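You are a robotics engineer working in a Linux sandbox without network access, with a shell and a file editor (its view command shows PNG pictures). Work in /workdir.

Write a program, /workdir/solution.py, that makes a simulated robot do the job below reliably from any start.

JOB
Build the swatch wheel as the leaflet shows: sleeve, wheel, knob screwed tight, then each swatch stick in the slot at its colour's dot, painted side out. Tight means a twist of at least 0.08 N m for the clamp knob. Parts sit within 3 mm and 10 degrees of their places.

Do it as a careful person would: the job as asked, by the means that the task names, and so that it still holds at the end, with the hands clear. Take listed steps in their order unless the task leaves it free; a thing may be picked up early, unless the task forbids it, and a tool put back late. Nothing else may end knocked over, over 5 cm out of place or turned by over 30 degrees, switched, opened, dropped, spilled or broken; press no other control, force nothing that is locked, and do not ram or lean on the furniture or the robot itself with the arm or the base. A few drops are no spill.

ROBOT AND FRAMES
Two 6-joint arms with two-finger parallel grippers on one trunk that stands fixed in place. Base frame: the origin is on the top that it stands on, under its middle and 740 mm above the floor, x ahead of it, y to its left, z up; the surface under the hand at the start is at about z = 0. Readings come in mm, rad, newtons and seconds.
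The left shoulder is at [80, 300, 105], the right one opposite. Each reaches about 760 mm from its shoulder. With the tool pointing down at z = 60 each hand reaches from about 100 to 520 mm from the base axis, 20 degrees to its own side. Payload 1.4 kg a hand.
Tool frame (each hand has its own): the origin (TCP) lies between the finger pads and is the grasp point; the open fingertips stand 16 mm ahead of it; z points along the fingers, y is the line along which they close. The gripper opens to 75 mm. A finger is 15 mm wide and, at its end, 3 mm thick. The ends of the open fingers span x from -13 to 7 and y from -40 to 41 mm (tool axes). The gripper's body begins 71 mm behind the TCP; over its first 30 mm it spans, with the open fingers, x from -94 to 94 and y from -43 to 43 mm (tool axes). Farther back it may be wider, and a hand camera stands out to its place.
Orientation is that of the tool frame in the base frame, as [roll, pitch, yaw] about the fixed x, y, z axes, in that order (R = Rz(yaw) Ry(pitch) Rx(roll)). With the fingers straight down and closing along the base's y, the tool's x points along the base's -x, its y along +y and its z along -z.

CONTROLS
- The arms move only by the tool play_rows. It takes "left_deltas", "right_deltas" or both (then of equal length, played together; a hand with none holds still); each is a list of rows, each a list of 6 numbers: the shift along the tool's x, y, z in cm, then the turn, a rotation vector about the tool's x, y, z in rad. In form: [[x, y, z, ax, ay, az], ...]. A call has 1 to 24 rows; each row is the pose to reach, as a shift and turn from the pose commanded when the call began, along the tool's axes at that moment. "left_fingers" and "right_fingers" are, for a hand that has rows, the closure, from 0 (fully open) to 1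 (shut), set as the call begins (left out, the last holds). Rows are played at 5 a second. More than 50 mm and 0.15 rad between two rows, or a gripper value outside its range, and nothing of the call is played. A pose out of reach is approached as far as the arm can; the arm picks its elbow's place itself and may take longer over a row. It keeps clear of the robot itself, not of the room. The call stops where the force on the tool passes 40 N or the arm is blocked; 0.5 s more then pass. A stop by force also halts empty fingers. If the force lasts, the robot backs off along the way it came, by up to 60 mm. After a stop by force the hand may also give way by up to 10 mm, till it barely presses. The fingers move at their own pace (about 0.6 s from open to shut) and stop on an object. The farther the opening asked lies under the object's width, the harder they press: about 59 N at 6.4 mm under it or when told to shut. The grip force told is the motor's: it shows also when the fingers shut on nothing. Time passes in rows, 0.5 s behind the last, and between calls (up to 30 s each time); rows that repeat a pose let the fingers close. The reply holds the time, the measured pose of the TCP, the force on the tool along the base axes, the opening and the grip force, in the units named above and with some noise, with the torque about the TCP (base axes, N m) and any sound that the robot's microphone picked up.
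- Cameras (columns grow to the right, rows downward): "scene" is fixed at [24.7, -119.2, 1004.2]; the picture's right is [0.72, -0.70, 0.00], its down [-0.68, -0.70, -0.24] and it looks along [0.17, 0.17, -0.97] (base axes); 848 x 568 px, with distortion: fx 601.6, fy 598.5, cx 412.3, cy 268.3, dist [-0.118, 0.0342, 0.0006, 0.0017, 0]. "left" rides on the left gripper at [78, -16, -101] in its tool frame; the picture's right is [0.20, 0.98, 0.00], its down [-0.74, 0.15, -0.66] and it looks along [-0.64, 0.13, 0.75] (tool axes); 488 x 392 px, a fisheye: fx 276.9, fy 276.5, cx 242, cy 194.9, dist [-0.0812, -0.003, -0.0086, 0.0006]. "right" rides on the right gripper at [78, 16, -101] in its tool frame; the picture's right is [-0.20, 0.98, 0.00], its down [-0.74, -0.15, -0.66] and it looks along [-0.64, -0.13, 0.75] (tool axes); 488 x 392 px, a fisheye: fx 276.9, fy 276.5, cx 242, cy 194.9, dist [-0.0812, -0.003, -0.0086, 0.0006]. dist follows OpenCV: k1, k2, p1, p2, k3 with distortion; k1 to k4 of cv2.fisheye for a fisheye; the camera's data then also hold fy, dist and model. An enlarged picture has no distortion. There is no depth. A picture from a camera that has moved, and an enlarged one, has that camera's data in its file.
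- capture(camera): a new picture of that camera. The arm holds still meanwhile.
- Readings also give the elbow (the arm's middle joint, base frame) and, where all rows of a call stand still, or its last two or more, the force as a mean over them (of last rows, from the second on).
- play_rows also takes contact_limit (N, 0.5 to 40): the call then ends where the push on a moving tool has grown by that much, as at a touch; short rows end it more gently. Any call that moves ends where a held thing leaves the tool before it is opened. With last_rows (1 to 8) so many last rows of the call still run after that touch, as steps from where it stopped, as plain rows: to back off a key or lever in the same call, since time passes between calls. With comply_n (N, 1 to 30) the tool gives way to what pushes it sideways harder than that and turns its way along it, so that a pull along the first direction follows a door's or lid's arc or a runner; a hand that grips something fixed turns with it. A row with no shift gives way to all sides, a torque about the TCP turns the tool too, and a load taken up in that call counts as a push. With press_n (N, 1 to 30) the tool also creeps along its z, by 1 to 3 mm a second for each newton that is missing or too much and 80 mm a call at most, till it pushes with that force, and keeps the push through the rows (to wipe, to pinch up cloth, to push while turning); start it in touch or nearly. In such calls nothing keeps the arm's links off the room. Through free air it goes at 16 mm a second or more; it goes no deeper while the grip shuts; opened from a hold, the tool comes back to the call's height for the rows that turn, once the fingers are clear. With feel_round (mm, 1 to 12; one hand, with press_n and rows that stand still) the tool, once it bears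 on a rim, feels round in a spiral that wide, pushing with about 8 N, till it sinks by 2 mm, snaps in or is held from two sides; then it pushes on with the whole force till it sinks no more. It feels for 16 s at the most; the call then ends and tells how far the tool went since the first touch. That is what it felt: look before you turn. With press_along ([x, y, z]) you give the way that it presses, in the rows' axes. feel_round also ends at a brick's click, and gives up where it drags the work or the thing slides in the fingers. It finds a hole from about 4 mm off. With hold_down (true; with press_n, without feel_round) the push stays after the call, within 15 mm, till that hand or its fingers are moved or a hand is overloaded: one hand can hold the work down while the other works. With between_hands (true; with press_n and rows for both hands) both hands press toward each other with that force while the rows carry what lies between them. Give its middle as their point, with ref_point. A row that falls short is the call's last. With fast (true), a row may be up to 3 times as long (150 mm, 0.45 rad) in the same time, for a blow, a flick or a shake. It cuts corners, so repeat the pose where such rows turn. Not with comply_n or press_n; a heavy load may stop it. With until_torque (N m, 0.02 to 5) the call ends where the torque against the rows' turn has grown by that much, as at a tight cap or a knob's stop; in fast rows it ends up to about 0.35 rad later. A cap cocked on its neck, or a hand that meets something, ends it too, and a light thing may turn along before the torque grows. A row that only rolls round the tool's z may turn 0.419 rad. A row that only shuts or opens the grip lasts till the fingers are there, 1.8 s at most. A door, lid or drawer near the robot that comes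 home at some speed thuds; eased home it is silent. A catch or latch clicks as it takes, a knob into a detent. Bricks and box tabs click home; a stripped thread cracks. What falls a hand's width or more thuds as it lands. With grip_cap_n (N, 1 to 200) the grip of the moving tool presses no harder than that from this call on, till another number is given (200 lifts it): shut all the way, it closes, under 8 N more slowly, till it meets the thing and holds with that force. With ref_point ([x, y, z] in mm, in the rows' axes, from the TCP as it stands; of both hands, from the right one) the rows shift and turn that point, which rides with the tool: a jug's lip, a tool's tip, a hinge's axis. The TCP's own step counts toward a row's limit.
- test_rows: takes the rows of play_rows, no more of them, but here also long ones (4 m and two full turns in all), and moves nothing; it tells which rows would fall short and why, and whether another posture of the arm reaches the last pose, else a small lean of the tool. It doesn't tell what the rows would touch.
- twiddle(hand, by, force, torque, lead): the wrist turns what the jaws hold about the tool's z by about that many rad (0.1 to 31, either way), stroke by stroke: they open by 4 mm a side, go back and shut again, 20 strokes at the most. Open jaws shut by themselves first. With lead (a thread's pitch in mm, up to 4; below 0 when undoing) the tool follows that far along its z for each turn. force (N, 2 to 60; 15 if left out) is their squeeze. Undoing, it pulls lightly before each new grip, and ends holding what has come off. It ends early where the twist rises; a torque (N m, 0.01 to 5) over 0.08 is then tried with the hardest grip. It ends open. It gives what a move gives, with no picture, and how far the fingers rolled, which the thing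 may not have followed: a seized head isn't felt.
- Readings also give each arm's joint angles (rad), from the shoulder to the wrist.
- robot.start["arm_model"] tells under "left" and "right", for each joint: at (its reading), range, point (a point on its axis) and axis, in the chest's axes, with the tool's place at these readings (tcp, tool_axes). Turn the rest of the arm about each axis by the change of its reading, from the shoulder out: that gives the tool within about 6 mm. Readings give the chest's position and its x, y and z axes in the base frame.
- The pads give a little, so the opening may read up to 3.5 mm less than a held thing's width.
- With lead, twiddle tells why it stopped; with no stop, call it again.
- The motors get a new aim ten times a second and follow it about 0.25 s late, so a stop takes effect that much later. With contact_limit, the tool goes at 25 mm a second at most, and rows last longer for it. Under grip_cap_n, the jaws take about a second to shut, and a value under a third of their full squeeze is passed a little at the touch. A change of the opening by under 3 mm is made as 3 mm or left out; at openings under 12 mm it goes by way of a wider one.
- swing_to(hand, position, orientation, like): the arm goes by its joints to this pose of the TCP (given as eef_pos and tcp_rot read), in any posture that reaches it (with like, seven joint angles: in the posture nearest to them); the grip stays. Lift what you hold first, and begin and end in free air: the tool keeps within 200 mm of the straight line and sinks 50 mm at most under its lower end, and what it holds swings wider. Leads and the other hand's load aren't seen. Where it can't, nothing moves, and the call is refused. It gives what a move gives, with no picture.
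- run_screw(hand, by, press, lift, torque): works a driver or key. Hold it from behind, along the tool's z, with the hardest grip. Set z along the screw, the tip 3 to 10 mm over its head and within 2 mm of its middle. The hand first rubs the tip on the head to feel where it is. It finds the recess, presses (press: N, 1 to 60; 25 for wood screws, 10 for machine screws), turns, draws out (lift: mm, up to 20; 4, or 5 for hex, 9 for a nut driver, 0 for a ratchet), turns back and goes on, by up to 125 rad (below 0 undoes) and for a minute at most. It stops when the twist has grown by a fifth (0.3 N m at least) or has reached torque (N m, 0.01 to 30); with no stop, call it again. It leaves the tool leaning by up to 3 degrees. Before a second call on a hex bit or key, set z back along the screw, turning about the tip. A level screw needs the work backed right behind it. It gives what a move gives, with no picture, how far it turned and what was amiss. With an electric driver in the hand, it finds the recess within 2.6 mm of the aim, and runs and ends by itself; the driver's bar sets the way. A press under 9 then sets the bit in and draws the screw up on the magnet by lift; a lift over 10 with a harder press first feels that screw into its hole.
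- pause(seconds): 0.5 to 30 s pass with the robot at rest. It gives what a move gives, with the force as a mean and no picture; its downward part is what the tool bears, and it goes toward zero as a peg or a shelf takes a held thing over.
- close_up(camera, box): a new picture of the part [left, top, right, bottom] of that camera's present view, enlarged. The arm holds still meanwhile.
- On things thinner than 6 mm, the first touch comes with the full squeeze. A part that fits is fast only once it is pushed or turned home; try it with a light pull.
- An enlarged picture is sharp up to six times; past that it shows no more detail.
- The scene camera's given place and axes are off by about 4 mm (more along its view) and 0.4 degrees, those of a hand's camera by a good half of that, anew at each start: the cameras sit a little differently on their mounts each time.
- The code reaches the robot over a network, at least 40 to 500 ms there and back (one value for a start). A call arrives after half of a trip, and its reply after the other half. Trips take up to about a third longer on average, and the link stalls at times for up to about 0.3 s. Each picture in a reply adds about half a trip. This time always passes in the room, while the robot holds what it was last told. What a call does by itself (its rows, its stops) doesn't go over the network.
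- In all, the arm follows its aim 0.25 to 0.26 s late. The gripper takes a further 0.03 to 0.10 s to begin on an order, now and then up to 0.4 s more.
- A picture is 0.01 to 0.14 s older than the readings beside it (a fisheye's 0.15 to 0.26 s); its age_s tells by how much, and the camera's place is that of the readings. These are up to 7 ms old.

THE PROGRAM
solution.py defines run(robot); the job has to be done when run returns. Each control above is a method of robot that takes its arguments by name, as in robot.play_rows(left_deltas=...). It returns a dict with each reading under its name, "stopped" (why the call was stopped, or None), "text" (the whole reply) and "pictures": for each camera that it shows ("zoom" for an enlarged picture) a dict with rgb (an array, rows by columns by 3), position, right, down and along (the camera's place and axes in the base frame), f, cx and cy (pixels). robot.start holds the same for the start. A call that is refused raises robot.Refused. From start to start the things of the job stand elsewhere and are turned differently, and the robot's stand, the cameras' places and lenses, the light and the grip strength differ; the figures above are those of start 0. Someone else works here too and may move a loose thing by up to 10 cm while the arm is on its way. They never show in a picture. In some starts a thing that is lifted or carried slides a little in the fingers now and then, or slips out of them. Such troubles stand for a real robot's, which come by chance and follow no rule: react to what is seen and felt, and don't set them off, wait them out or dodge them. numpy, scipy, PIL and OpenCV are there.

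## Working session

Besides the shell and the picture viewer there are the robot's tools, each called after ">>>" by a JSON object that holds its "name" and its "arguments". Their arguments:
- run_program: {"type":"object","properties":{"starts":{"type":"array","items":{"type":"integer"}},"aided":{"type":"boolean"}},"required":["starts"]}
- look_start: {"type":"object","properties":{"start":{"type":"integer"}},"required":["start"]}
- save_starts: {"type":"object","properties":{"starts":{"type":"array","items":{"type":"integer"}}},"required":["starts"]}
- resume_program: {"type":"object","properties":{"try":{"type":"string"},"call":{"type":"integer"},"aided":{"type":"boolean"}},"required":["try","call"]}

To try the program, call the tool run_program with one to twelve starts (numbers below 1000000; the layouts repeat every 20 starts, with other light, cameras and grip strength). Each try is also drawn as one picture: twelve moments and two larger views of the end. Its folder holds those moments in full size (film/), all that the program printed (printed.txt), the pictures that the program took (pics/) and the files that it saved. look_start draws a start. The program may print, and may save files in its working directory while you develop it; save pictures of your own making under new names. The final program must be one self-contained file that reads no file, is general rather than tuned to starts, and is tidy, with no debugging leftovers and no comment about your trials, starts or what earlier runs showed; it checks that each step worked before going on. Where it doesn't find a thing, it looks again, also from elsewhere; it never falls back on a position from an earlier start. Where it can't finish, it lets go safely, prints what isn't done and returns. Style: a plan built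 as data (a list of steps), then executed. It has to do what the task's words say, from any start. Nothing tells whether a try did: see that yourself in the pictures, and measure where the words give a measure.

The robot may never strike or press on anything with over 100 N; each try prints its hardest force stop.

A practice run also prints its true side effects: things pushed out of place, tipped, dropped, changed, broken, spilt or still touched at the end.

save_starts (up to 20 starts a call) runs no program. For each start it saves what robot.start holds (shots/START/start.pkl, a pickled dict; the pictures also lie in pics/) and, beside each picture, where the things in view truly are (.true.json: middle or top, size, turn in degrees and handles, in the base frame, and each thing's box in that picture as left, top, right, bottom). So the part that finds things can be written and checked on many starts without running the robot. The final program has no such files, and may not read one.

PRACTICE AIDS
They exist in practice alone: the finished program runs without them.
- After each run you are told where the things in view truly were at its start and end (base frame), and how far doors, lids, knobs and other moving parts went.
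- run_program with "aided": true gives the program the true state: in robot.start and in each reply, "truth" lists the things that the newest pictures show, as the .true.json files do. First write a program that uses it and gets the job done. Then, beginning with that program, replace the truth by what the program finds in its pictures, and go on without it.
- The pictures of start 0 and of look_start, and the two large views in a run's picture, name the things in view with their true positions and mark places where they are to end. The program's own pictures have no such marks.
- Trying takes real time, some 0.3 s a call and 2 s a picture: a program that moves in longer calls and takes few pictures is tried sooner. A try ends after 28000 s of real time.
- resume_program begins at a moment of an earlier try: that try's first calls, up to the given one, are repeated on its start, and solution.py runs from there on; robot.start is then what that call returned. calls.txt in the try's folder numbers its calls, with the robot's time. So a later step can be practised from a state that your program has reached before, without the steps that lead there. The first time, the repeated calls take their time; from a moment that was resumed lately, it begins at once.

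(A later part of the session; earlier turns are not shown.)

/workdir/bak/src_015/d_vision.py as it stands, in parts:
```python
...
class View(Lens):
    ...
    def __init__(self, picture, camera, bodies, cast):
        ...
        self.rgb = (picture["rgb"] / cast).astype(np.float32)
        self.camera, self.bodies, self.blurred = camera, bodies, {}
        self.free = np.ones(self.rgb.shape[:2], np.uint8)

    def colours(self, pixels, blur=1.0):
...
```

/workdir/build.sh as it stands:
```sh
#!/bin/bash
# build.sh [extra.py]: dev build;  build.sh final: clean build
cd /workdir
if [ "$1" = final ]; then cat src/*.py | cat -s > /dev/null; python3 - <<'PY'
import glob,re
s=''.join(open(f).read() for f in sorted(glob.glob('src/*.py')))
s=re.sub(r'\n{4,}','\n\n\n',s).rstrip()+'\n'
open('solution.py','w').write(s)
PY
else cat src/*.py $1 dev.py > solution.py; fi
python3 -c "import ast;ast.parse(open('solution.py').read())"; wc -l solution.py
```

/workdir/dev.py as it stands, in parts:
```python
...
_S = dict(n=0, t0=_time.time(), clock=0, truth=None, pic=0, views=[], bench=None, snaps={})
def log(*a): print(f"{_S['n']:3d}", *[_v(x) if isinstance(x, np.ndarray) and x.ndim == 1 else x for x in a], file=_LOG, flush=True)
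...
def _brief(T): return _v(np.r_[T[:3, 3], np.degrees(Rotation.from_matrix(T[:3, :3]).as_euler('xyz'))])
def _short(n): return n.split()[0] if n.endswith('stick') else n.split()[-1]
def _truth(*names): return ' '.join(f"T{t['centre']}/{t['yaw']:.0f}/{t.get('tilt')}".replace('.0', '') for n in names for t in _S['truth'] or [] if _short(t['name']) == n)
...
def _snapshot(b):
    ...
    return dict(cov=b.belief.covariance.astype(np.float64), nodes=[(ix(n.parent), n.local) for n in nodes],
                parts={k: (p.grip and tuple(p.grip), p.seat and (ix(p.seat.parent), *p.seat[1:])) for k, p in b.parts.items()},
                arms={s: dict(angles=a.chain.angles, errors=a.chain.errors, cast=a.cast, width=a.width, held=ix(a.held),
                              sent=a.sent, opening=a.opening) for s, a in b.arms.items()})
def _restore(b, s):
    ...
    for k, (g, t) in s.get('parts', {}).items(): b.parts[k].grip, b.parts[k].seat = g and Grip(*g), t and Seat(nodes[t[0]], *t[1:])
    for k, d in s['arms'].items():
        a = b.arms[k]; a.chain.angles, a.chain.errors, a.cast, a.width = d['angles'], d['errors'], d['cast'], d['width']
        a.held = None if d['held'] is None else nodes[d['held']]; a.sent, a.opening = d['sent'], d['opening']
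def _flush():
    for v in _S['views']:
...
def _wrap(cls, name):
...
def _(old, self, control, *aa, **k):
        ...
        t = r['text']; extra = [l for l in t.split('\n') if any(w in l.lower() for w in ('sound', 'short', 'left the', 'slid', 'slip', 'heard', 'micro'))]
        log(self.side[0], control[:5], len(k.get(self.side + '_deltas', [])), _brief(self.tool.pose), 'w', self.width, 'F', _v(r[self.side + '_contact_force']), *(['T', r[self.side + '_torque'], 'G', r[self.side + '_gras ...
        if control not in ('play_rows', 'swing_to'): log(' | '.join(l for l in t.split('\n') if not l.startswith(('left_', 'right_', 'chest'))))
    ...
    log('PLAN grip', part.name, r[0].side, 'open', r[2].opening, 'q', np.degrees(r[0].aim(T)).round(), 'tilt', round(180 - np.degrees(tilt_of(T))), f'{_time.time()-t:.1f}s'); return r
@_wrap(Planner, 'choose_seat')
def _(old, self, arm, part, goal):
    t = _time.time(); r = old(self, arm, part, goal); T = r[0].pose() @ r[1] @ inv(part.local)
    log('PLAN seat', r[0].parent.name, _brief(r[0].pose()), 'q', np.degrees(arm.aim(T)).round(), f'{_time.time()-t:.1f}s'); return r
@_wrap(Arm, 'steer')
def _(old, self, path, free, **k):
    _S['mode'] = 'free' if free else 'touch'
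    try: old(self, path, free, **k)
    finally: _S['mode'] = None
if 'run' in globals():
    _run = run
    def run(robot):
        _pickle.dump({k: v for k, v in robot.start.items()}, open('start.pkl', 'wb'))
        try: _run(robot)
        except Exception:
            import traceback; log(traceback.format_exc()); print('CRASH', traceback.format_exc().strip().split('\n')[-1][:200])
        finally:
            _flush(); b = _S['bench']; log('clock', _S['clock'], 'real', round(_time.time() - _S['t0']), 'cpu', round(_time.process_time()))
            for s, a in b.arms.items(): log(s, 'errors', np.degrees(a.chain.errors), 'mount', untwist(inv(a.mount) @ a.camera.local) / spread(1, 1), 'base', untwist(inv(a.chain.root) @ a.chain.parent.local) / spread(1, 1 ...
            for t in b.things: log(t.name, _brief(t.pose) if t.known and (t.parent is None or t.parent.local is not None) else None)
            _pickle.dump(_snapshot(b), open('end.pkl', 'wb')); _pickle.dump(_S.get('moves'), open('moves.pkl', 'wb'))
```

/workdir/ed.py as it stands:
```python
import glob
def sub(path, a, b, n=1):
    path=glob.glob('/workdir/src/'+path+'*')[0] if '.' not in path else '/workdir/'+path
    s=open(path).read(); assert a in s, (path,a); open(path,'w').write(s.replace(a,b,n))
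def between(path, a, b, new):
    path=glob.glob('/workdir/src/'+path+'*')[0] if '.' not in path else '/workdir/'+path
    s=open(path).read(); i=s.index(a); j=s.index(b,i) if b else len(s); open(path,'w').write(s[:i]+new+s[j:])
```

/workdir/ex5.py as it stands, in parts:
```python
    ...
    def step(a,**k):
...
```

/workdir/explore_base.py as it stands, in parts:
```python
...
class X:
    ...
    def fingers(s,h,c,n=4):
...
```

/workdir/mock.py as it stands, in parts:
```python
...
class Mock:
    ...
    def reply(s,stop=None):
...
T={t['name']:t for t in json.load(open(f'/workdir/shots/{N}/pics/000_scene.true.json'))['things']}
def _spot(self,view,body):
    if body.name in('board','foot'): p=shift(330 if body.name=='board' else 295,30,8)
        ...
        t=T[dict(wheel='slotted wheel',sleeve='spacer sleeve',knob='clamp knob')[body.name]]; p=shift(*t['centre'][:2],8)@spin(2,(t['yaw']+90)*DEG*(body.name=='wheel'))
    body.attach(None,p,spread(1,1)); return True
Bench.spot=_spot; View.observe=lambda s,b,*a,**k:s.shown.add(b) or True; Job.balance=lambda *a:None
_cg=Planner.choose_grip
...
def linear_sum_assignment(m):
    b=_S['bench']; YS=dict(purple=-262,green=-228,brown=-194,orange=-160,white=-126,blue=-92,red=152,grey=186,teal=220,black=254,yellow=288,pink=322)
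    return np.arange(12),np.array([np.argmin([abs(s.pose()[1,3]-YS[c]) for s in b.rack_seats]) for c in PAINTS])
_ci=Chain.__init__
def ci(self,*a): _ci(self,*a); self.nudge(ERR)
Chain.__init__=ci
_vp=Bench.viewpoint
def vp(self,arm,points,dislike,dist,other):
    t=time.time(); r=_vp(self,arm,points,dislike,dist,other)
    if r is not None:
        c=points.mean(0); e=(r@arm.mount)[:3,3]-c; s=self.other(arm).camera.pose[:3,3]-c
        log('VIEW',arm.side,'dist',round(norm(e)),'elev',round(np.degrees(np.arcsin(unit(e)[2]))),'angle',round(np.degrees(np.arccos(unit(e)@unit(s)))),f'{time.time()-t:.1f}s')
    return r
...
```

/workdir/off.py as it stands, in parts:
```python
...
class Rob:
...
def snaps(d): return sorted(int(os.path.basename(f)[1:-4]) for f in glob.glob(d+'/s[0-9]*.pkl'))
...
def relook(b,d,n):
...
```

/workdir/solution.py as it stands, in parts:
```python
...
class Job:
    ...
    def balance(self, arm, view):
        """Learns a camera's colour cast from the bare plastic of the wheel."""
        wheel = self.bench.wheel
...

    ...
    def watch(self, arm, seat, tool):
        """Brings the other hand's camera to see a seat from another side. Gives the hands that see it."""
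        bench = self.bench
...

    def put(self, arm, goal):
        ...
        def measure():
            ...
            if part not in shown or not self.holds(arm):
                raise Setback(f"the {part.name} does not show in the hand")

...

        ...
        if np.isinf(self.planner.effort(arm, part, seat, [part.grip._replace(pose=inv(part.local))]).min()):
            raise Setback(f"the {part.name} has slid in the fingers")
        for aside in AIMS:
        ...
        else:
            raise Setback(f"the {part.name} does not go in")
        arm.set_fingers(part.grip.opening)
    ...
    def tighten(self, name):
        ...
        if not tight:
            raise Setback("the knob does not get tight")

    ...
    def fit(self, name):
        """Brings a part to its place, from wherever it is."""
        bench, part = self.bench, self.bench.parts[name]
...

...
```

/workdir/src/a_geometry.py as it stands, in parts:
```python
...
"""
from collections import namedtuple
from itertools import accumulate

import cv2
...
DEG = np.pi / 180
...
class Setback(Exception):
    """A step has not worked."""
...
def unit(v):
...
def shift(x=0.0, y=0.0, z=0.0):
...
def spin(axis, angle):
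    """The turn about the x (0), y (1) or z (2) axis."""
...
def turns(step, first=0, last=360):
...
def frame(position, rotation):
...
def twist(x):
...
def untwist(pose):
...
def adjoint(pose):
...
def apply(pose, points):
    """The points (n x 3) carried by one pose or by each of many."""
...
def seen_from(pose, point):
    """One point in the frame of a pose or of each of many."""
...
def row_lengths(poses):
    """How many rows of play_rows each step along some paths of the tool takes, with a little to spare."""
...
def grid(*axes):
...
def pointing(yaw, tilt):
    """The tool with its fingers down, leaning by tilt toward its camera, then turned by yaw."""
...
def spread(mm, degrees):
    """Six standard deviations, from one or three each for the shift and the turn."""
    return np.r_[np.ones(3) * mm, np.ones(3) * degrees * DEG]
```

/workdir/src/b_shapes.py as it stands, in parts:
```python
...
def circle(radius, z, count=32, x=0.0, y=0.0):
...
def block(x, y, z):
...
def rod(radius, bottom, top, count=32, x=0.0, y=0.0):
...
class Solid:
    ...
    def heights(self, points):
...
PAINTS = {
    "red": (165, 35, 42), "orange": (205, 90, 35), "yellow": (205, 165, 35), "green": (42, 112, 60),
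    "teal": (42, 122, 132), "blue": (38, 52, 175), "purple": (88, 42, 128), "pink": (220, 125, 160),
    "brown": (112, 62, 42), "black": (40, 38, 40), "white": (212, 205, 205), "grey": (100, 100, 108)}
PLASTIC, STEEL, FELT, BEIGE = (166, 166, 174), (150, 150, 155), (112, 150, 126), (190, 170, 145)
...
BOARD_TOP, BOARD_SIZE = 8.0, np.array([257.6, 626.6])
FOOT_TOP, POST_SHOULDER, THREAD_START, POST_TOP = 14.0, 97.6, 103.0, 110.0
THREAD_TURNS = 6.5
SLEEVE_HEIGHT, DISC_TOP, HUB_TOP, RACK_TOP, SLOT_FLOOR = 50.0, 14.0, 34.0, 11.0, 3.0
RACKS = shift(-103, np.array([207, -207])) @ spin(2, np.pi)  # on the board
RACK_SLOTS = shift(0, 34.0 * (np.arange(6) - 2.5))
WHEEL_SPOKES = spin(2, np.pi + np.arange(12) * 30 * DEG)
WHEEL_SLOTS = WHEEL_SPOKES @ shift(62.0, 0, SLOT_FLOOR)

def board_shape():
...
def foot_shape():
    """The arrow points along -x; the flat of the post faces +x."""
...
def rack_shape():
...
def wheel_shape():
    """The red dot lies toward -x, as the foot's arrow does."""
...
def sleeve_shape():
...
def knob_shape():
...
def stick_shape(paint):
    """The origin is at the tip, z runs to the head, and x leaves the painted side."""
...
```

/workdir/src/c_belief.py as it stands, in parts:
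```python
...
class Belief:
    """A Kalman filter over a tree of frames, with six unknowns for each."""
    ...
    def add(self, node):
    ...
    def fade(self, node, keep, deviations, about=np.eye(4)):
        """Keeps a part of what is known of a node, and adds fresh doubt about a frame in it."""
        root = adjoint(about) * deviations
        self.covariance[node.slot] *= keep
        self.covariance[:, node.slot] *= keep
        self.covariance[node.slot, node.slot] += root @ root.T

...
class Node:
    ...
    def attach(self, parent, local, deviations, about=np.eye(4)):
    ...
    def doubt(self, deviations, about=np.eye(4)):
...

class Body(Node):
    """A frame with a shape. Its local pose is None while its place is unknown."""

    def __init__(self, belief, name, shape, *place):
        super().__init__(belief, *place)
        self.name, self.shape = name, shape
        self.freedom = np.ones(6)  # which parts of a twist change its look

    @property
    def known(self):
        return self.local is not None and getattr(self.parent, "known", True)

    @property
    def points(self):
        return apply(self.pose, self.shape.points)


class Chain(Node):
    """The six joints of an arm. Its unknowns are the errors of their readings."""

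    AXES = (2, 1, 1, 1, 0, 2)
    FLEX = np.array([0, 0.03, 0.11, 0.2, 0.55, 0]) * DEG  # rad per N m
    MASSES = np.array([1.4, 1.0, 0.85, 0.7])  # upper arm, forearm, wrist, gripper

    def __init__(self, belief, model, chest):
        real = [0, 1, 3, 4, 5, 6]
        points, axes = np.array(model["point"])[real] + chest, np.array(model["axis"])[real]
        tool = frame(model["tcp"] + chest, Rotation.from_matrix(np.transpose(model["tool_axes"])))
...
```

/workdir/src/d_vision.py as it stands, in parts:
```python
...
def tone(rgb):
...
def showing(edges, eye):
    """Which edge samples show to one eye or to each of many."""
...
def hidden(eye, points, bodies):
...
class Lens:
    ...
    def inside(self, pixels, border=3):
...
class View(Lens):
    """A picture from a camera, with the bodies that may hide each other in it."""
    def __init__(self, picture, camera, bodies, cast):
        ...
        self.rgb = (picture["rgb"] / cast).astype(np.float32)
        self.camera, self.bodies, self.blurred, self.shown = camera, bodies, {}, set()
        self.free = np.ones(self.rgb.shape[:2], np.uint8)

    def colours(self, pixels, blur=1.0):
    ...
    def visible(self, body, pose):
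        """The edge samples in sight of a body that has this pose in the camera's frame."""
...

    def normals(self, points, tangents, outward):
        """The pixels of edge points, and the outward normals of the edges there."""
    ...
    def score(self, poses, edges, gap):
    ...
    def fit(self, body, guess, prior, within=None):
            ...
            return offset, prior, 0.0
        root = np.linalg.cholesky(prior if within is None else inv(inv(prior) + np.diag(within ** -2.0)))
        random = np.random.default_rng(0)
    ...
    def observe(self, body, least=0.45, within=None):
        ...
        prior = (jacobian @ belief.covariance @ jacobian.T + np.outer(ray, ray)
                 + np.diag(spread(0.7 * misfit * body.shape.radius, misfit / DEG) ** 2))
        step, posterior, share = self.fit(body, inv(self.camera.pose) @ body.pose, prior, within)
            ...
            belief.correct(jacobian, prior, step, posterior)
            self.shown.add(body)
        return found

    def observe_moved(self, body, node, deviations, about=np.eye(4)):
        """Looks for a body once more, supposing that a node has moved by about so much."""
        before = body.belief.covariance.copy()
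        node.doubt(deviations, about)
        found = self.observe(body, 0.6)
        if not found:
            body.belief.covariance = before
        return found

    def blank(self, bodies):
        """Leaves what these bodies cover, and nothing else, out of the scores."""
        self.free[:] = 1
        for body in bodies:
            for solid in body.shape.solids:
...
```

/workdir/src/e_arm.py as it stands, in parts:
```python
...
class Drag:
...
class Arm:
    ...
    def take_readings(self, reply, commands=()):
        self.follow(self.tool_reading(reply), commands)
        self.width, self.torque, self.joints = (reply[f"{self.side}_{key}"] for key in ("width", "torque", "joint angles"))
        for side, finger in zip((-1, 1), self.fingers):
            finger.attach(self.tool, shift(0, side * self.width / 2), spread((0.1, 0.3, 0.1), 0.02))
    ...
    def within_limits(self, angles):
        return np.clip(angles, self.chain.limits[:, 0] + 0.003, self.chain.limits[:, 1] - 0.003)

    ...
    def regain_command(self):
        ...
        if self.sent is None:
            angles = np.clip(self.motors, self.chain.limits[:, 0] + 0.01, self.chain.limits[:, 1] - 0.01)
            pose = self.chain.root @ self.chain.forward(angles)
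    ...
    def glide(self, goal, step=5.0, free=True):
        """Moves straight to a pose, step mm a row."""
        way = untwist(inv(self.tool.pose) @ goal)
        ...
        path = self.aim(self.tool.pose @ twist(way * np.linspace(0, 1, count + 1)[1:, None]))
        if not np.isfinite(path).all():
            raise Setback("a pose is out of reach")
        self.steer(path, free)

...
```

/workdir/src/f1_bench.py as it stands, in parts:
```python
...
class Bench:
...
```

View /workdir/tmp/m.png

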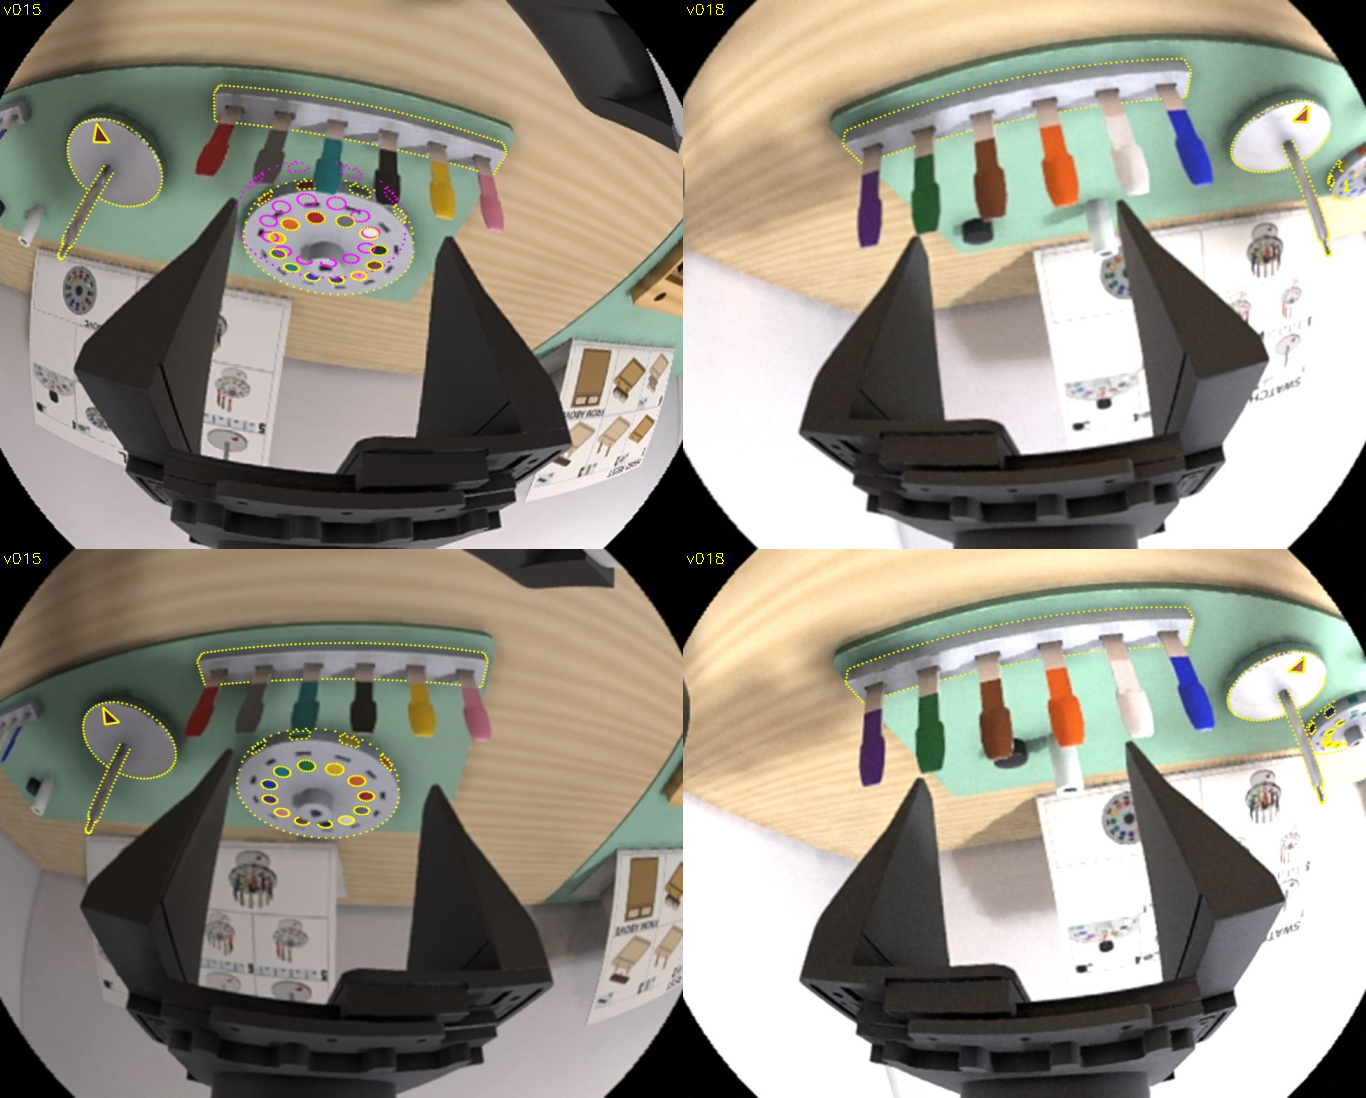

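```bash
cd /workdir && python3 - <<'E'
import re,glob,collections
c=collections.Counter()
for f in glob.glob('runs/017_start*/log.txt'):
    for l in open(f):
        m=re.search(r'SHOWN (\w+) (\w+) (\[.*\])',l)
        if m:
            s=eval(m[3]); p=m[1] if m[1] in('sleeve','wheel','knob') else 'stick'
            c[p,m[2],m[2] in s, 'wheel' in s]+=1
for k in sorted(c): print(k,c[k])
E
cat > tmp/abs.py <<'E'
exec(open('/workdir/off.py').read())
import re
res={'absent':[], 'present':[], 'flipped':[]}
for s in (22,28,34,35):
    d=f'/workdir/runs/017_start{s}'; L=open(d+'/log.txt').read()
    b=Bench(Rob(d))
    for n in [int(x) for x in re.findall(r'(\d+) released',L)][3:]:
      for k in (n-1,n):
        if k not in snaps(d): continue
        arm,view,p=relook(b,d,k)
        if not view.observe(b.wheel,.55): continue
        snapshot=_snapshot(b)
        for i,st in enumerate(b.sticks):
            _restore(b,snapshot); there=st.parent is b.wheel and norm((inv(b.wheel_seats[i].local)@st.local)[:3,3])<3
            if not there and any(o.parent is b.wheel and norm((inv(b.wheel_seats[i].local)@o.local)[:3,3])<5 for o in b.sticks): continue
            if (k+i)%3: continue
            st.rest(b.wheel_seats[i]); view.bodies=b.bodies
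            ok=view.observe(st); guess,prior,step,post,share=view.last
            E=view.visible(st,guess); sc=view.score((guess@twist(step))[None],E,1.5)[0] if len(E) else 0
            res['present' if there else 'absent'].append((share-step@inv(prior)@step/100,len(E),sc))
for k,v in res.items():
    if not v: continue
    v=np.array(v); v=v[v[:,1]>=30]
    print(k,len(v),'share',np.percentile(v[:,0],[0,2,10,50,90,98,100]),'score',np.percentile(v[:,2],[0,2,10,50,90,98,100]))
E
time python3 tmp/abs.py
```

```text
('knob', 'foot', True, True) 23
('sleeve', 'foot', True, True) 25
('stick', 'rack', True, False) 4
('stick', 'rack', True, True) 4
('stick', 'wheel', False, False) 1
('stick', 'wheel', True, True) 264
('wheel', 'foot', False, True) 1
('wheel', 'foot', True, True) 23
absent 230 share [-0.17 -0.01  0.03  0.14  0.28  0.45  0.61] score [0.02 0.02 0.04 0.09 0.17 0.23 0.27]
present 227 share [0.13 0.28 0.54 0.81 0.92 0.95 0.98] score [0.04 0.08 0.19 0.28 0.43 0.52 0.57]
real	1m9.315s
user	1m7.837s
sys	0m1.196s
```

```bash
cd /workdir && python3 - <<'E'
from ed import *
# ---- geometry
sub('a_','from collections import namedtuple\n','from collections import namedtuple\nfrom contextlib import suppress\n')
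sub('a_','''    return np.r_[np.ones(3) * mm, np.ones(3) * degrees * DEG]
''','''    return np.r_[np.ones(3) * mm, np.ones(3) * degrees * DEG]


def scatter(deviations, about=np.eye(4)):
    """The covariance of twists that have these deviations about a frame."""
    root = adjoint(about) * deviations
    return root @ root.T
''')
# ---- belief
sub('c_','''        root = adjoint(about) * deviations
        self.covariance[node.slot] *= keep''','''        self.covariance[node.slot] *= keep''')
sub('c_','+= root @ root.T','+= scatter(deviations, about)')
between('c_','class Body','class Chain','''class Body(Node):
    """A frame with a shape. Its local pose is None while its place is unknown."""

    def __init__(self, belief, name, shape, *place):
        super().__init__(belief, *place)
        self.name, self.shape = name, shape
        self.freedom = np.ones(6)  # which parts of a twist change its look
        self.last_points = np.zeros((0, 3))

    @property
    def known(self):
        return self.local is not None and getattr(self.parent, "known", True)

    @property
    def points(self):
        """Points spread over the body, where it is or where it last was."""
        return apply(self.pose, self.shape.points) if self.known else self.last_points

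    def level(self, pose):
        """The axes of the base frame at the body's middle, as seen from the body when it has this pose."""
        return inv(pose) @ shift(*apply(pose, self.shape.centre[None])[0])

    def forget(self):
        self.parent = self.local = None


''')
# ---- vision
sub('d_','''        self.camera, self.bodies, self.blurred, self.shown = camera, bodies, {}, set()
''','''        self.camera, self.bodies, self.blurred = camera, bodies, {}
        self.shown, self.missed = set(), set()  # the bodies found, and those in plain sight that were not
''')
sub('d_','''    def normals(self''','''    def exposes(self, body):
        """Whether most of a body should be in sight."""
        pose = inv(self.camera.pose) @ body.pose
        return len(self.visible(body, pose)) > 0.5 * showing(body.shape.edges, inv(pose)[:3, 3]).sum()

    def normals(self''')
sub('d_','inv(inv(prior) + np.diag(within ** -2.0))','inv(inv(prior) + inv(within))')
sub('d_','''                 + np.diag(spread(0.7 * misfit * body.shape.radius, misfit / DEG) ** 2))''','''                 + scatter(spread(0.7 * misfit * body.shape.radius, misfit / DEG)))''')
between('d_','''            self.shown.add(body)''','    def blank','''            self.shown.add(body)
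        elif self.exposes(body):
            self.missed.add(body)
        return found

    def observe_moved(self, body, *doubts):
        """Looks for a body once more, with these doubts (node, deviations, perhaps a frame) added."""
        before = body.belief.covariance.copy()
        for node, *doubt in doubts:
            node.doubt(*doubt)
        found = self.observe(body, 0.6)
        if not found:
            body.belief.covariance = before
        return found

''')
# ---- arm
sub('e_','''self.chain.limits[:, 0] + 0.003, self.chain.limits[:, 1] - 0.003)''','''self.chain.limits[:, 0] + DEG, self.chain.limits[:, 1] - DEG)''')
sub('e_','''np.clip(self.motors, self.chain.limits[:, 0] + 0.01, self.chain.limits[:, 1] - 0.01)''','self.within_limits(self.motors)')
sub('e_','''        """Moves straight to a pose, step mm a row."""''','''        """Moves straight to a pose, or as far toward it as the arm reaches, step mm a row."""''')
sub('e_','''        if not np.isfinite(path).all():
            raise Setback("a pose is out of reach")
        self.steer(path, free)''','''        path = path[np.isfinite(path.sum(1).cumsum())]
        if len(path):
            self.steer(path, free)''')
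sub('e_','''        self.width, self.torque, self.joints = (reply[f"{self.side}_{key}"] for key in ("width", "torque", "joint angles"))
''','''        self.width, self.torque = reply[f"{self.side}_width"], reply[f"{self.side}_torque"]
        self.joints = reply[f"{self.side}_joint angles"]
''')
E
cat > src/f0_parts.py <<'E'

# ------------------------------------------------------------------------------------------- parts

Grip = namedtuple("Grip", "pose width opening cost")  # the tool in the part's frame
STEEP = (-48, -40, 64, 72)  # the tilts that reach a part lying on its side


class Seat(namedtuple("Seat", "parent local depth mouth")):
    """A place for a part. The part is free from depth above it, and fits closely from mouth down."""

    def pose(self, height=0.0):
        return self.parent.pose @ self.local @ shift(0, 0, height)


def grips(yaws, tilts, liked, tips, width, opening, cost=0.0, pad=8.0):
    """Grips from above, with the fingertips at a height and the last pad mm of them round the axis."""
    return [Grip(shift(0, 0, tips + pad * np.cos(tilt * DEG) + 6 * abs(np.sin(tilt * DEG)))
                 @ pointing(yaw * DEG, tilt * DEG) @ shift(0, 0, pad - 16), width, opening,
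                 cost + ((tilt - liked) / 50) ** 2) for yaw in yaws for tilt in tilts]


class Part(Body):
    """A loose part. Its spins are the turns that leave it as it is."""

    def __init__(self, belief, name, shape, ways, spins=turns(360), play=spread((0.5, 0.5, 1), 2)):
        super().__init__(belief, name, shape)
        self.grips, self.spins, self.play = ways, spins, play
        self.grip = self.seat = self.last_seat = None
        self.freedom[5] = len(spins) == 1

    @property
    def sunk(self):
        """How far the part has to rise to be free of the seat that it was last at."""
        seat = self.last_seat
        if not seat or not seat.parent.known:
            return 0.0
        x, y, z = seen_from(seat.pose(), self.pose[:3, 3])
        return max(seat.depth - z, 0.0) if seat.depth and np.hypot(x, y) < 10 else 0.0

    def rest(self, seat, spun=np.eye(4)):
        self.seat = self.last_seat = seat
        deviations = self.play if seat.depth else spread((2, 2, 0.2), (0.3, 0.3, 3))
        self.attach(seat.parent, seat.local @ spun, deviations, shift(0, 0, 5))

    def forget(self):
        self.parent = self.local = self.seat = None

    def nudge(self, step):
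        super().nudge(step * self.freedom)


def stick_grips():
    """By the faces of the head, by its edges, and by the edges of the shank when it lies flat."""
    ways = grips((90, 270), range(-16, 41, 8), 16, 47, 3, 22, pad=14)
    ways += grips((0, 180), range(-16, 41, 8), 16, 49, 16, 32, 0.6, 12)
    for tilt in STEEP:
        pad = (1.6 - 6 * np.cos(tilt * DEG)) / abs(np.sin(tilt * DEG))
        ways += grips((0, 180), [tilt], 16, 36, 11, 32, 3.0, pad)
    return ways


def make_parts(belief):
    sleeve = grips([0], range(15, 50, 10), 30, 25, 20, 50) + grips([0], STEEP, 30, 28, 20, 50, 2.0, 6)
    knob = grips([0], range(8, 33, 8), 12, 3.5, 28, 56) + grips([0], STEEP, 12, 3.5, 28, 56, 2.0, 6)
    parts = [Part(belief, "sleeve", sleeve_shape(), sleeve, turns(15)),
             Part(belief, "wheel", wheel_shape(), grips(range(0, 360, 15), range(0, 30, 8), 8, DISC_TOP + 3, 31, 60)),
             Part(belief, "knob", knob_shape(), knob, turns(15), spread((0.5, 0.5, 2.5), 2)),
             *(Part(belief, colour, stick_shape(paint), stick_grips(), play=spread(0.5, (2.5, 4, 3)))
               for colour, paint in PAINTS.items())]
    return {part.name: part for part in parts}

E
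cat > src/f1_bench.py <<'E'

# ------------------------------------------------------------------------------------------- bench

class Bench:
    """The arms and the things before them: looking at them and moving clear of them."""

    MAST = np.vstack([circle(50, z, 12, 10) for z in range(0, 500, 30)])
    ROOM = 40.0

    def __init__(self, robot):
        self.belief = belief = Belief()
        self.arms = {side: Arm(robot, belief, side) for side in ("left", "right")}
        self.board, self.foot = Body(belief, "board", board_shape()), Body(belief, "foot", foot_shape())
        self.racks = [Body(belief, "rack", rack_shape(), self.board, place, spread(0.6, 0.15)) for place in RACKS]
        self.parts = make_parts(belief)
        self.wheel, self.sticks = self.parts["wheel"], [self.parts[colour] for colour in PAINTS]
        self.rack_seats = [Seat(rack, slot, RACK_TOP, RACK_TOP) for rack in self.racks for slot in RACK_SLOTS]
        self.wheel_seats = [Seat(self.wheel, slot, *[DISC_TOP - SLOT_FLOOR] * 2) for slot in WHEEL_SLOTS]
        self.things = [self.board, self.foot, *self.racks, *self.parts.values()]
        self.stand = np.vstack([self.MAST] + [circle(55, z, 12, *arm.chain.root[:2, 3])
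                                              for arm in self.arms.values() for z in range(20, 180, 30)])
        self.leaflet = np.inf  # the x from which the leaflet leans back, once the board before it is found
        self.setbacks, self.random = 0, np.random.default_rng(0)

    def other(self, arm):
        return next(other for other in self.arms.values() if other is not arm)

    def holder(self, part):
        return next((arm for arm in self.arms.values() if arm.held is part), None)

    @property
    def bodies(self):
        return [b for b in self.things[1:] if b.known] + [b for arm in self.arms.values() for b in arm.bodies[:3]]

    def lose(self, *bodies):
        """Gives up the places of these bodies. The hands keep clear of where they last were."""
        for thing in self.things:
            thing.last_points = thing.points
        for body in bodies:
            body.forget()

    def looseness(self, scale=1.0):
        """How far a touch may shift the foot, and turn the wheel in its play on the post."""
        doubts = [(self.foot, scale * spread((0.3, 0.3, 0), (0, 0, 0.15)))]
        if self.wheel.parent is self.foot:
            doubts.append((self.wheel, spread(0.1, (0.3, 0.3, 0.8 * scale))))
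        return doubts

    def jostle(self, scale=1.0):
        for node, deviations in self.looseness(scale):
            node.doubt(deviations)

    def whim(self, shape):
        """Random costs that grow with the setbacks in a step, so that its tries differ."""
        return 0.3 * min(max(self.setbacks - 1, 0), 3) * self.random.random(shape)

    # ------------------------------------------------------------------------------------- moving

    def obstacles(self, arm, without=(), other_hand=True):
        bodies = [b for b in self.things[1:] if b is not arm.held and b not in without]
        if other_hand:
            bodies += self.other(arm).bodies[:3]
        return np.vstack([self.stand] + [b.points for b in bodies])

    def clearance(self, arm, tools, points, width=None, loaded=True, ground=BOARD_TOP):
        """The room round a hand at each pose: to the points, the ground, and the leaflet."""
        width = arm.width if width is None else width
        pieces = [(shift(0, s * width / 2), f.shape) for s, f in zip((-1, 1), arm.fingers)]
        pieces += [(b.local, b.shape) for b in arm.bodies[2:3 + loaded]]
        floor = ground - 5 if self.foot.known else BOARD_TOP + POST_TOP
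        room = np.full(len(tools), self.ROOM)
        for local, shape in pieces:
            poses = tools @ local
            for solid in shape.solids:
                x, _, z = np.moveaxis(apply(poses, solid.corners), -1, 0)
                room = np.minimum(room, np.minimum(z - floor, self.leaflet + 0.45 * z - x).min(1))
                centres = apply(poses, solid.centre[None])[:, 0]
                squares = (centres ** 2).sum(1)[:, None] - 2 * centres @ points.T + (points ** 2).sum(1)
                i, k = np.nonzero(squares < (solid.radius + room.clip(0))[:, None] ** 2)
                np.minimum.at(room, i, solid.heights(seen_from(poses[i], points[k])).max(1, initial=-99))
        return room

    def arm_gap(self, arm, angles, other_angles):
        """The room between the arms, at each of the angles for the one and the worst for the other."""
        spheres = arm.spheres(angles)[..., None, :, None, :]
        apart = norm(spheres - self.other(arm).spheres(other_angles)[:, None], axis=-1)
        return (apart - arm.RADII[:, None] - arm.RADII).min((-1, -2, -3))

    def route(self, arm, goal, width):
        """Joint angles, row by row, that lead to a goal on the arch with the most room, or None."""
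        t = np.linspace(0, 1, 33)
        progress = np.clip((t - 0.1) / 0.8, 0, 1)
        direct = arm.angles + (progress ** 2 * (3 - 2 * progress))[:, None] * (goal - arm.angles)
        rise, draw = (a[:, None] for a in grid((0, 30, 60, 100, 150), (0, 50, 110, -40)))
        arch = np.clip(np.minimum(t, 1 - t) / 0.25, 0, 1)
        back = draw * np.sin(np.pi * progress)
        detours = shift(-back * np.cos(direct[:, 0]), -back * np.sin(direct[:, 0]), rise * arch)
        paths = arm.within_limits(arm.aim(detours @ arm.tools(direct)))
        paths = paths[np.isfinite(paths).all((1, 2))]
        tools = arm.tools(paths)
        room = self.clearance(arm, tools.reshape(-1, 4, 4), self.obstacles(arm), width).reshape(len(paths), -1)
        least = np.minimum(room[:, 1:], room[:, :-1])
        rows = row_lengths(tools) / np.clip(least / 30, 0.25, 1)
        cost = (rows * (1 + 6 * np.clip(1 - least / 30, 0, 2) ** 2)).sum(1)
        for gaps, enough in ((room, 6), (self.arm_gap(arm, paths, self.other(arm).angles[None]), 0)):
            cost[gaps.min(1) < np.minimum(enough, gaps[:, [0, -1]].min(1) - 0.7)] = np.inf
        best = np.argmin(cost)
        if not np.isfinite(cost[best]):
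            return None
        clock = np.r_[0, np.cumsum(rows[best] + 1e-6)]
        times = np.linspace(0, clock[-1], int(clock[-1]) + 3)[1:]
        return np.stack([np.interp(times, clock, joint) for joint in paths[best].T], 1)

    def travel(self, arm, tool, opening=None):
        arm.regain_command()
        goal = arm.aim(tool)
        if arm.chain.margin(goal) < -6 * DEG:
            raise Setback(f"a pose is out of the {arm.side} arm's reach")
        path = self.route(arm, arm.within_limits(goal), max(arm.width, opening or 0))
        if path is None:
            raise Setback(f"there is no free way for the {arm.side} arm")
        arm.play(path + arm.drag.bias, opening)

    def park(self, arm):
        outward = spin(2, np.sign(arm.chain.root[1, 3]) * 15 * DEG)
        rest = arm.chain.root @ outward @ shift(215, 0, 130) @ pointing(0, 25 * DEG)
        if norm((rest - arm.tool.pose)[:3, 3]) > 20:
            self.travel(arm, rest)

    # ------------------------------------------------------------------------------------ looking

    def viewpoint(self, arm, points, dislike, distances, other_angles):
        """The tool pose that shows these points best. dislike rates the directions to the eye.

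        It keeps well away from the other arm, at each of the joint angles given for that.
        """
        yaw, tilt, distance, aside = grid(np.arange(0, 360, 15) * DEG, np.arange(10, 70, 8) * DEG,
                                          distances, np.array([-25, 0, 25]) * DEG)
        centre = points.mean(0)
        spot = arm.mount @ spin(0, 21 * DEG) @ spin(1, aside) @ shift(0, 0, distance)
        tools = shift(*centre) @ pointing(yaw, tilt) @ shift(*-spot[:, :3, 3].T)
        angles = arm.aim(tools)
        cameras = tools @ arm.mount
        framed = arm.lens.inside(arm.lens.pixels(apply(inv(cameras), points)), 12).mean(1)
        cost = (dislike(unit(cameras[:, :3, 3] - centre)) + distance / 600 + 3 * (1 - framed)
                + 0.1 * np.abs(aside) + 0.03 * norm(angles - arm.angles, axis=1) + self.whim(len(tools)))
        order = np.nonzero((arm.chain.margin(angles) > 5 * DEG) & (self.arm_gap(arm, angles, other_angles) > 0))[0]
        order = order[self.clearance(arm, tools[order], self.obstacles(arm), arm.FULL_WIDTH) > 30]
        others = [b for b in self.bodies if b not in arm.bodies]
        best, lowest = None, np.inf
        for k in order[np.argsort(cost[order])][:80]:
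            if cost[k] >= lowest:
                break
            blind = hidden(cameras[k, :3, 3], points, others)
            blind |= hidden(arm.camera.pose[:3, 3], apply(arm.tool.pose @ inv(tools[k]), points), arm.bodies)
            if cost[k] + 2 * blind.mean() < lowest and self.route(arm, angles[k], arm.FULL_WIDTH) is not None:
                best, lowest = tools[k], cost[k] + 2 * blind.mean()
        if best is None:
            raise Setback(f"there is no place for the {arm.side} hand to look from")
        return best

    def face(self, arm, points, toward, distances=(190, 240, 300)):
        """Brings a hand's camera to where it sees the points from about this direction."""
        other = self.other(arm)
        self.park(other)
        tool = self.viewpoint(arm, points, lambda eyes: 3 * (1 - eyes @ toward), distances, other.angles[None])
        self.travel(arm, tool, None if arm.held else arm.FULL_WIDTH)

    def look(self, arm, points=None, subject=None):
        """Takes a picture, enlarged round the points if any, and sets the belief by the landmarks in it."""
        if points is None:
            picture = arm.call("capture", camera=arm.side)["pictures"][arm.side]
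        else:
            points = apply(inv(arm.camera.pose), points)
            pixels = np.clip(arm.lens.pixels(points), 0, arm.lens.size)
            side = max(np.ptp(pixels, axis=0).max() + 24, 125 * arm.lens.focal[0] / norm(points.mean(0)))
            side = min(side, arm.lens.size[1] - 2)
            low = np.clip((pixels.min(0) + pixels.max(0) - side) / 2, 0, arm.lens.size - side - 1)
            box = [int(v) for v in (*low, *(low + side))]
            picture = arm.call("close_up", camera=arm.side, box=box)["pictures"]["zoom"]
        arm.follow(arm.camera_reading(picture) @ inv(arm.mount))
        view = View(picture, arm.camera, self.bodies, arm.cast)
        landmarks = [b for b in (self.wheel, self.foot, *self.racks)
                     if b.known and b is not subject and not self.holder(b)]
        for landmark in sorted(landmarks, key=view.extent, reverse=True):
            extent = view.extent(landmark)
            if extent > 60 and not view.observe(landmark, 0.55) and extent > 200:
                if not view.shown:
                    view.observe_moved(landmark, (arm.tool, 3 * arm.SLACK))
                if landmark not in view.shown and self.foot in (landmark, landmark.parent):
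                    view.observe_moved(landmark, *self.looseness(8))
        return view

E
cat > src/f2_scout.py <<'E'

# ------------------------------------------------------------------------------------------- scout

def direction(azimuth, elevation):
    return (spin(2, azimuth * DEG) @ spin(1, -elevation * DEG))[:3, 0]


def lying(step, length, thickness):
    """The poses of a part on its side, with its middle over the origin."""
    return turns(step) @ shift(length / 2, 0, thickness / 2) @ spin(1, -90 * DEG)


NONE = np.zeros((0, 4, 4))
Stances = namedtuple("Stances", "step upright tumbled")  # how a thing may rest; the step of the search in mm
STANCES = {
    "board": Stances(12, turns(3, -90, 90), NONE), "foot": Stances(6, turns(15), NONE),
    "wheel": Stances(7, turns(10), NONE), "sleeve": Stances(3, turns(360), lying(15, 50, 21.8)),
    "knob": Stances(3, turns(360), lying(20, 18, 28.8)),
    **dict.fromkeys(PAINTS, Stances(5, NONE, np.vstack([lying(10, 74, 2.8) @ face for face in turns(180)])))}

LOOKOUTS = [  # hand, middle of the view, azimuth and elevation of the eye, what is looked for
    ("left", (340, 210), 170, 62, ("wheel", "foot", "board")),
    ("left", (290, 110), 110, 62, ("wheel", "foot", "board")),
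    ("right", (320, 130), 250, 55, ("wheel", "foot")),
    ("right", (350, -170), 180, 62, ("sleeve", "knob")),
]


def within(body, points):
    inner = apply(inv(body.pose), points)
    return np.min([solid.heights(inner).max(1) for solid in body.shape.solids], 0)


class Scout:
    """Finds the things on the table: at the start, and whenever one is not where it was."""

    def __init__(self, bench):
        self.bench = bench

    def ground(self, body, step, anywhere):
        """The points on which a body may rest: on the board, or else also on table, foot and wheel."""
        bench = self.bench
        flat = block(np.arange(150, min(520, bench.leaflet), step), np.arange(-380, 420, step), [0])
        if not bench.board.known:
            return flat + BOARD_TOP * Z
        levels = [flat] if anywhere else []
        for support, top in ((bench.board, 0), (bench.foot, FOOT_TOP), (bench.wheel, DISC_TOP))[:3 if anywhere else 1]:
            if support.known:
                level = flat + (support.pose[2, 3] + top) * Z
                levels.append(level[within(support, level - 3 * Z) < 0])
        points = np.vstack(levels)
        for other in bench.things:
            if other.known and other is not body:
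                points = points[within(other, points + 5 * Z) > 3]
        return points

    def spot(self, view, body, anywhere):
        """Looks for a body all over a picture. A wheel on the foot stands in for the foot."""
        bench = self.bench
        marker, offset = (bench.wheel, bench.wheel.local) if bench.wheel.parent is body else (body, np.eye(4))
        step, upright, tumbled = STANCES[marker.name]
        points = self.ground(body, step, anywhere)
        points = points[view.inside(view.pixels(apply(inv(view.camera.pose), points)), -100)]
        stances = np.vstack([upright, tumbled]) if anywhere else upright
        view.blank(bench.bodies)
        place, score = view.search(marker, (shift(*points.T)[:, None] @ stances @ offset).reshape(-1, 4, 4), step)
        view.blank([])
        if score < 0.12:
            return
        swing, tilt = np.array([step, 0.1]) / marker.shape.radius / DEG
        height, tilt = (0.15, tilt) if place[2, 2] > 0.7 else (3.0, 6.0)
        cell = spread((step, step, height), (tilt, tilt, swing))
        body.attach(None, place @ inv(offset), cell * (8, 8, 1, 1, 1, 4), offset @ marker.level(place))
        if marker in (bench.foot, bench.wheel):
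            nearer = view.fit(marker, inv(view.camera.pose) @ place, scatter(cell))[0]
            body.local = view.search(marker, place @ twist(nearer) @ turns(3), 2)[0] @ inv(offset)
        view.bodies = bench.bodies
        near = scatter(np.maximum(cell, spread(4, 3)), marker.level(place))
        if not view.observe(marker, 0.8 if body is bench.board else 0.6, near):
            body.forget()
        elif body is bench.board:
            bench.leaflet = min(bench.leaflet, body.pose[0, 3] + BOARD_SIZE[0] / 2)

    def balance(self, arm, view):
        """Learns a camera's colour cast from the bare plastic of the wheel."""
        points = apply(self.bench.wheel.pose, circle(31, DISC_TOP, 48))
        pixels = view.pixels(apply(inv(arm.camera.pose), points))
        clear = view.inside(pixels) & ~hidden(arm.camera.pose[:3, 3], points, view.bodies)
        if clear.sum() > 15:
            arm.cast = arm.cast * np.median(view.colours(pixels[clear]), axis=0) / PLASTIC

    def sweep(self, side, middle, azimuth, elevation, names, anywhere=False):
        """Looks from one place for those of these things that are missing."""
        bench = self.bench
        arm = bench.arms[side]
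        patch = block(*np.add.outer(middle, (-70, 0, 70)), [BOARD_TOP])
        bench.face(arm, patch, direction(azimuth, elevation), (260, 320, 380))
        view = bench.look(arm)
        for finger in arm.fingers:
            view.observe(finger, 0.7)
        for name in names:
            body = next(thing for thing in bench.things if thing.name == name)
            seat = getattr(body, "last_seat", None)
            if body.local is None and seat and seat.parent.known:
                body.rest(seat)
                if not view.observe(body, 0.6):
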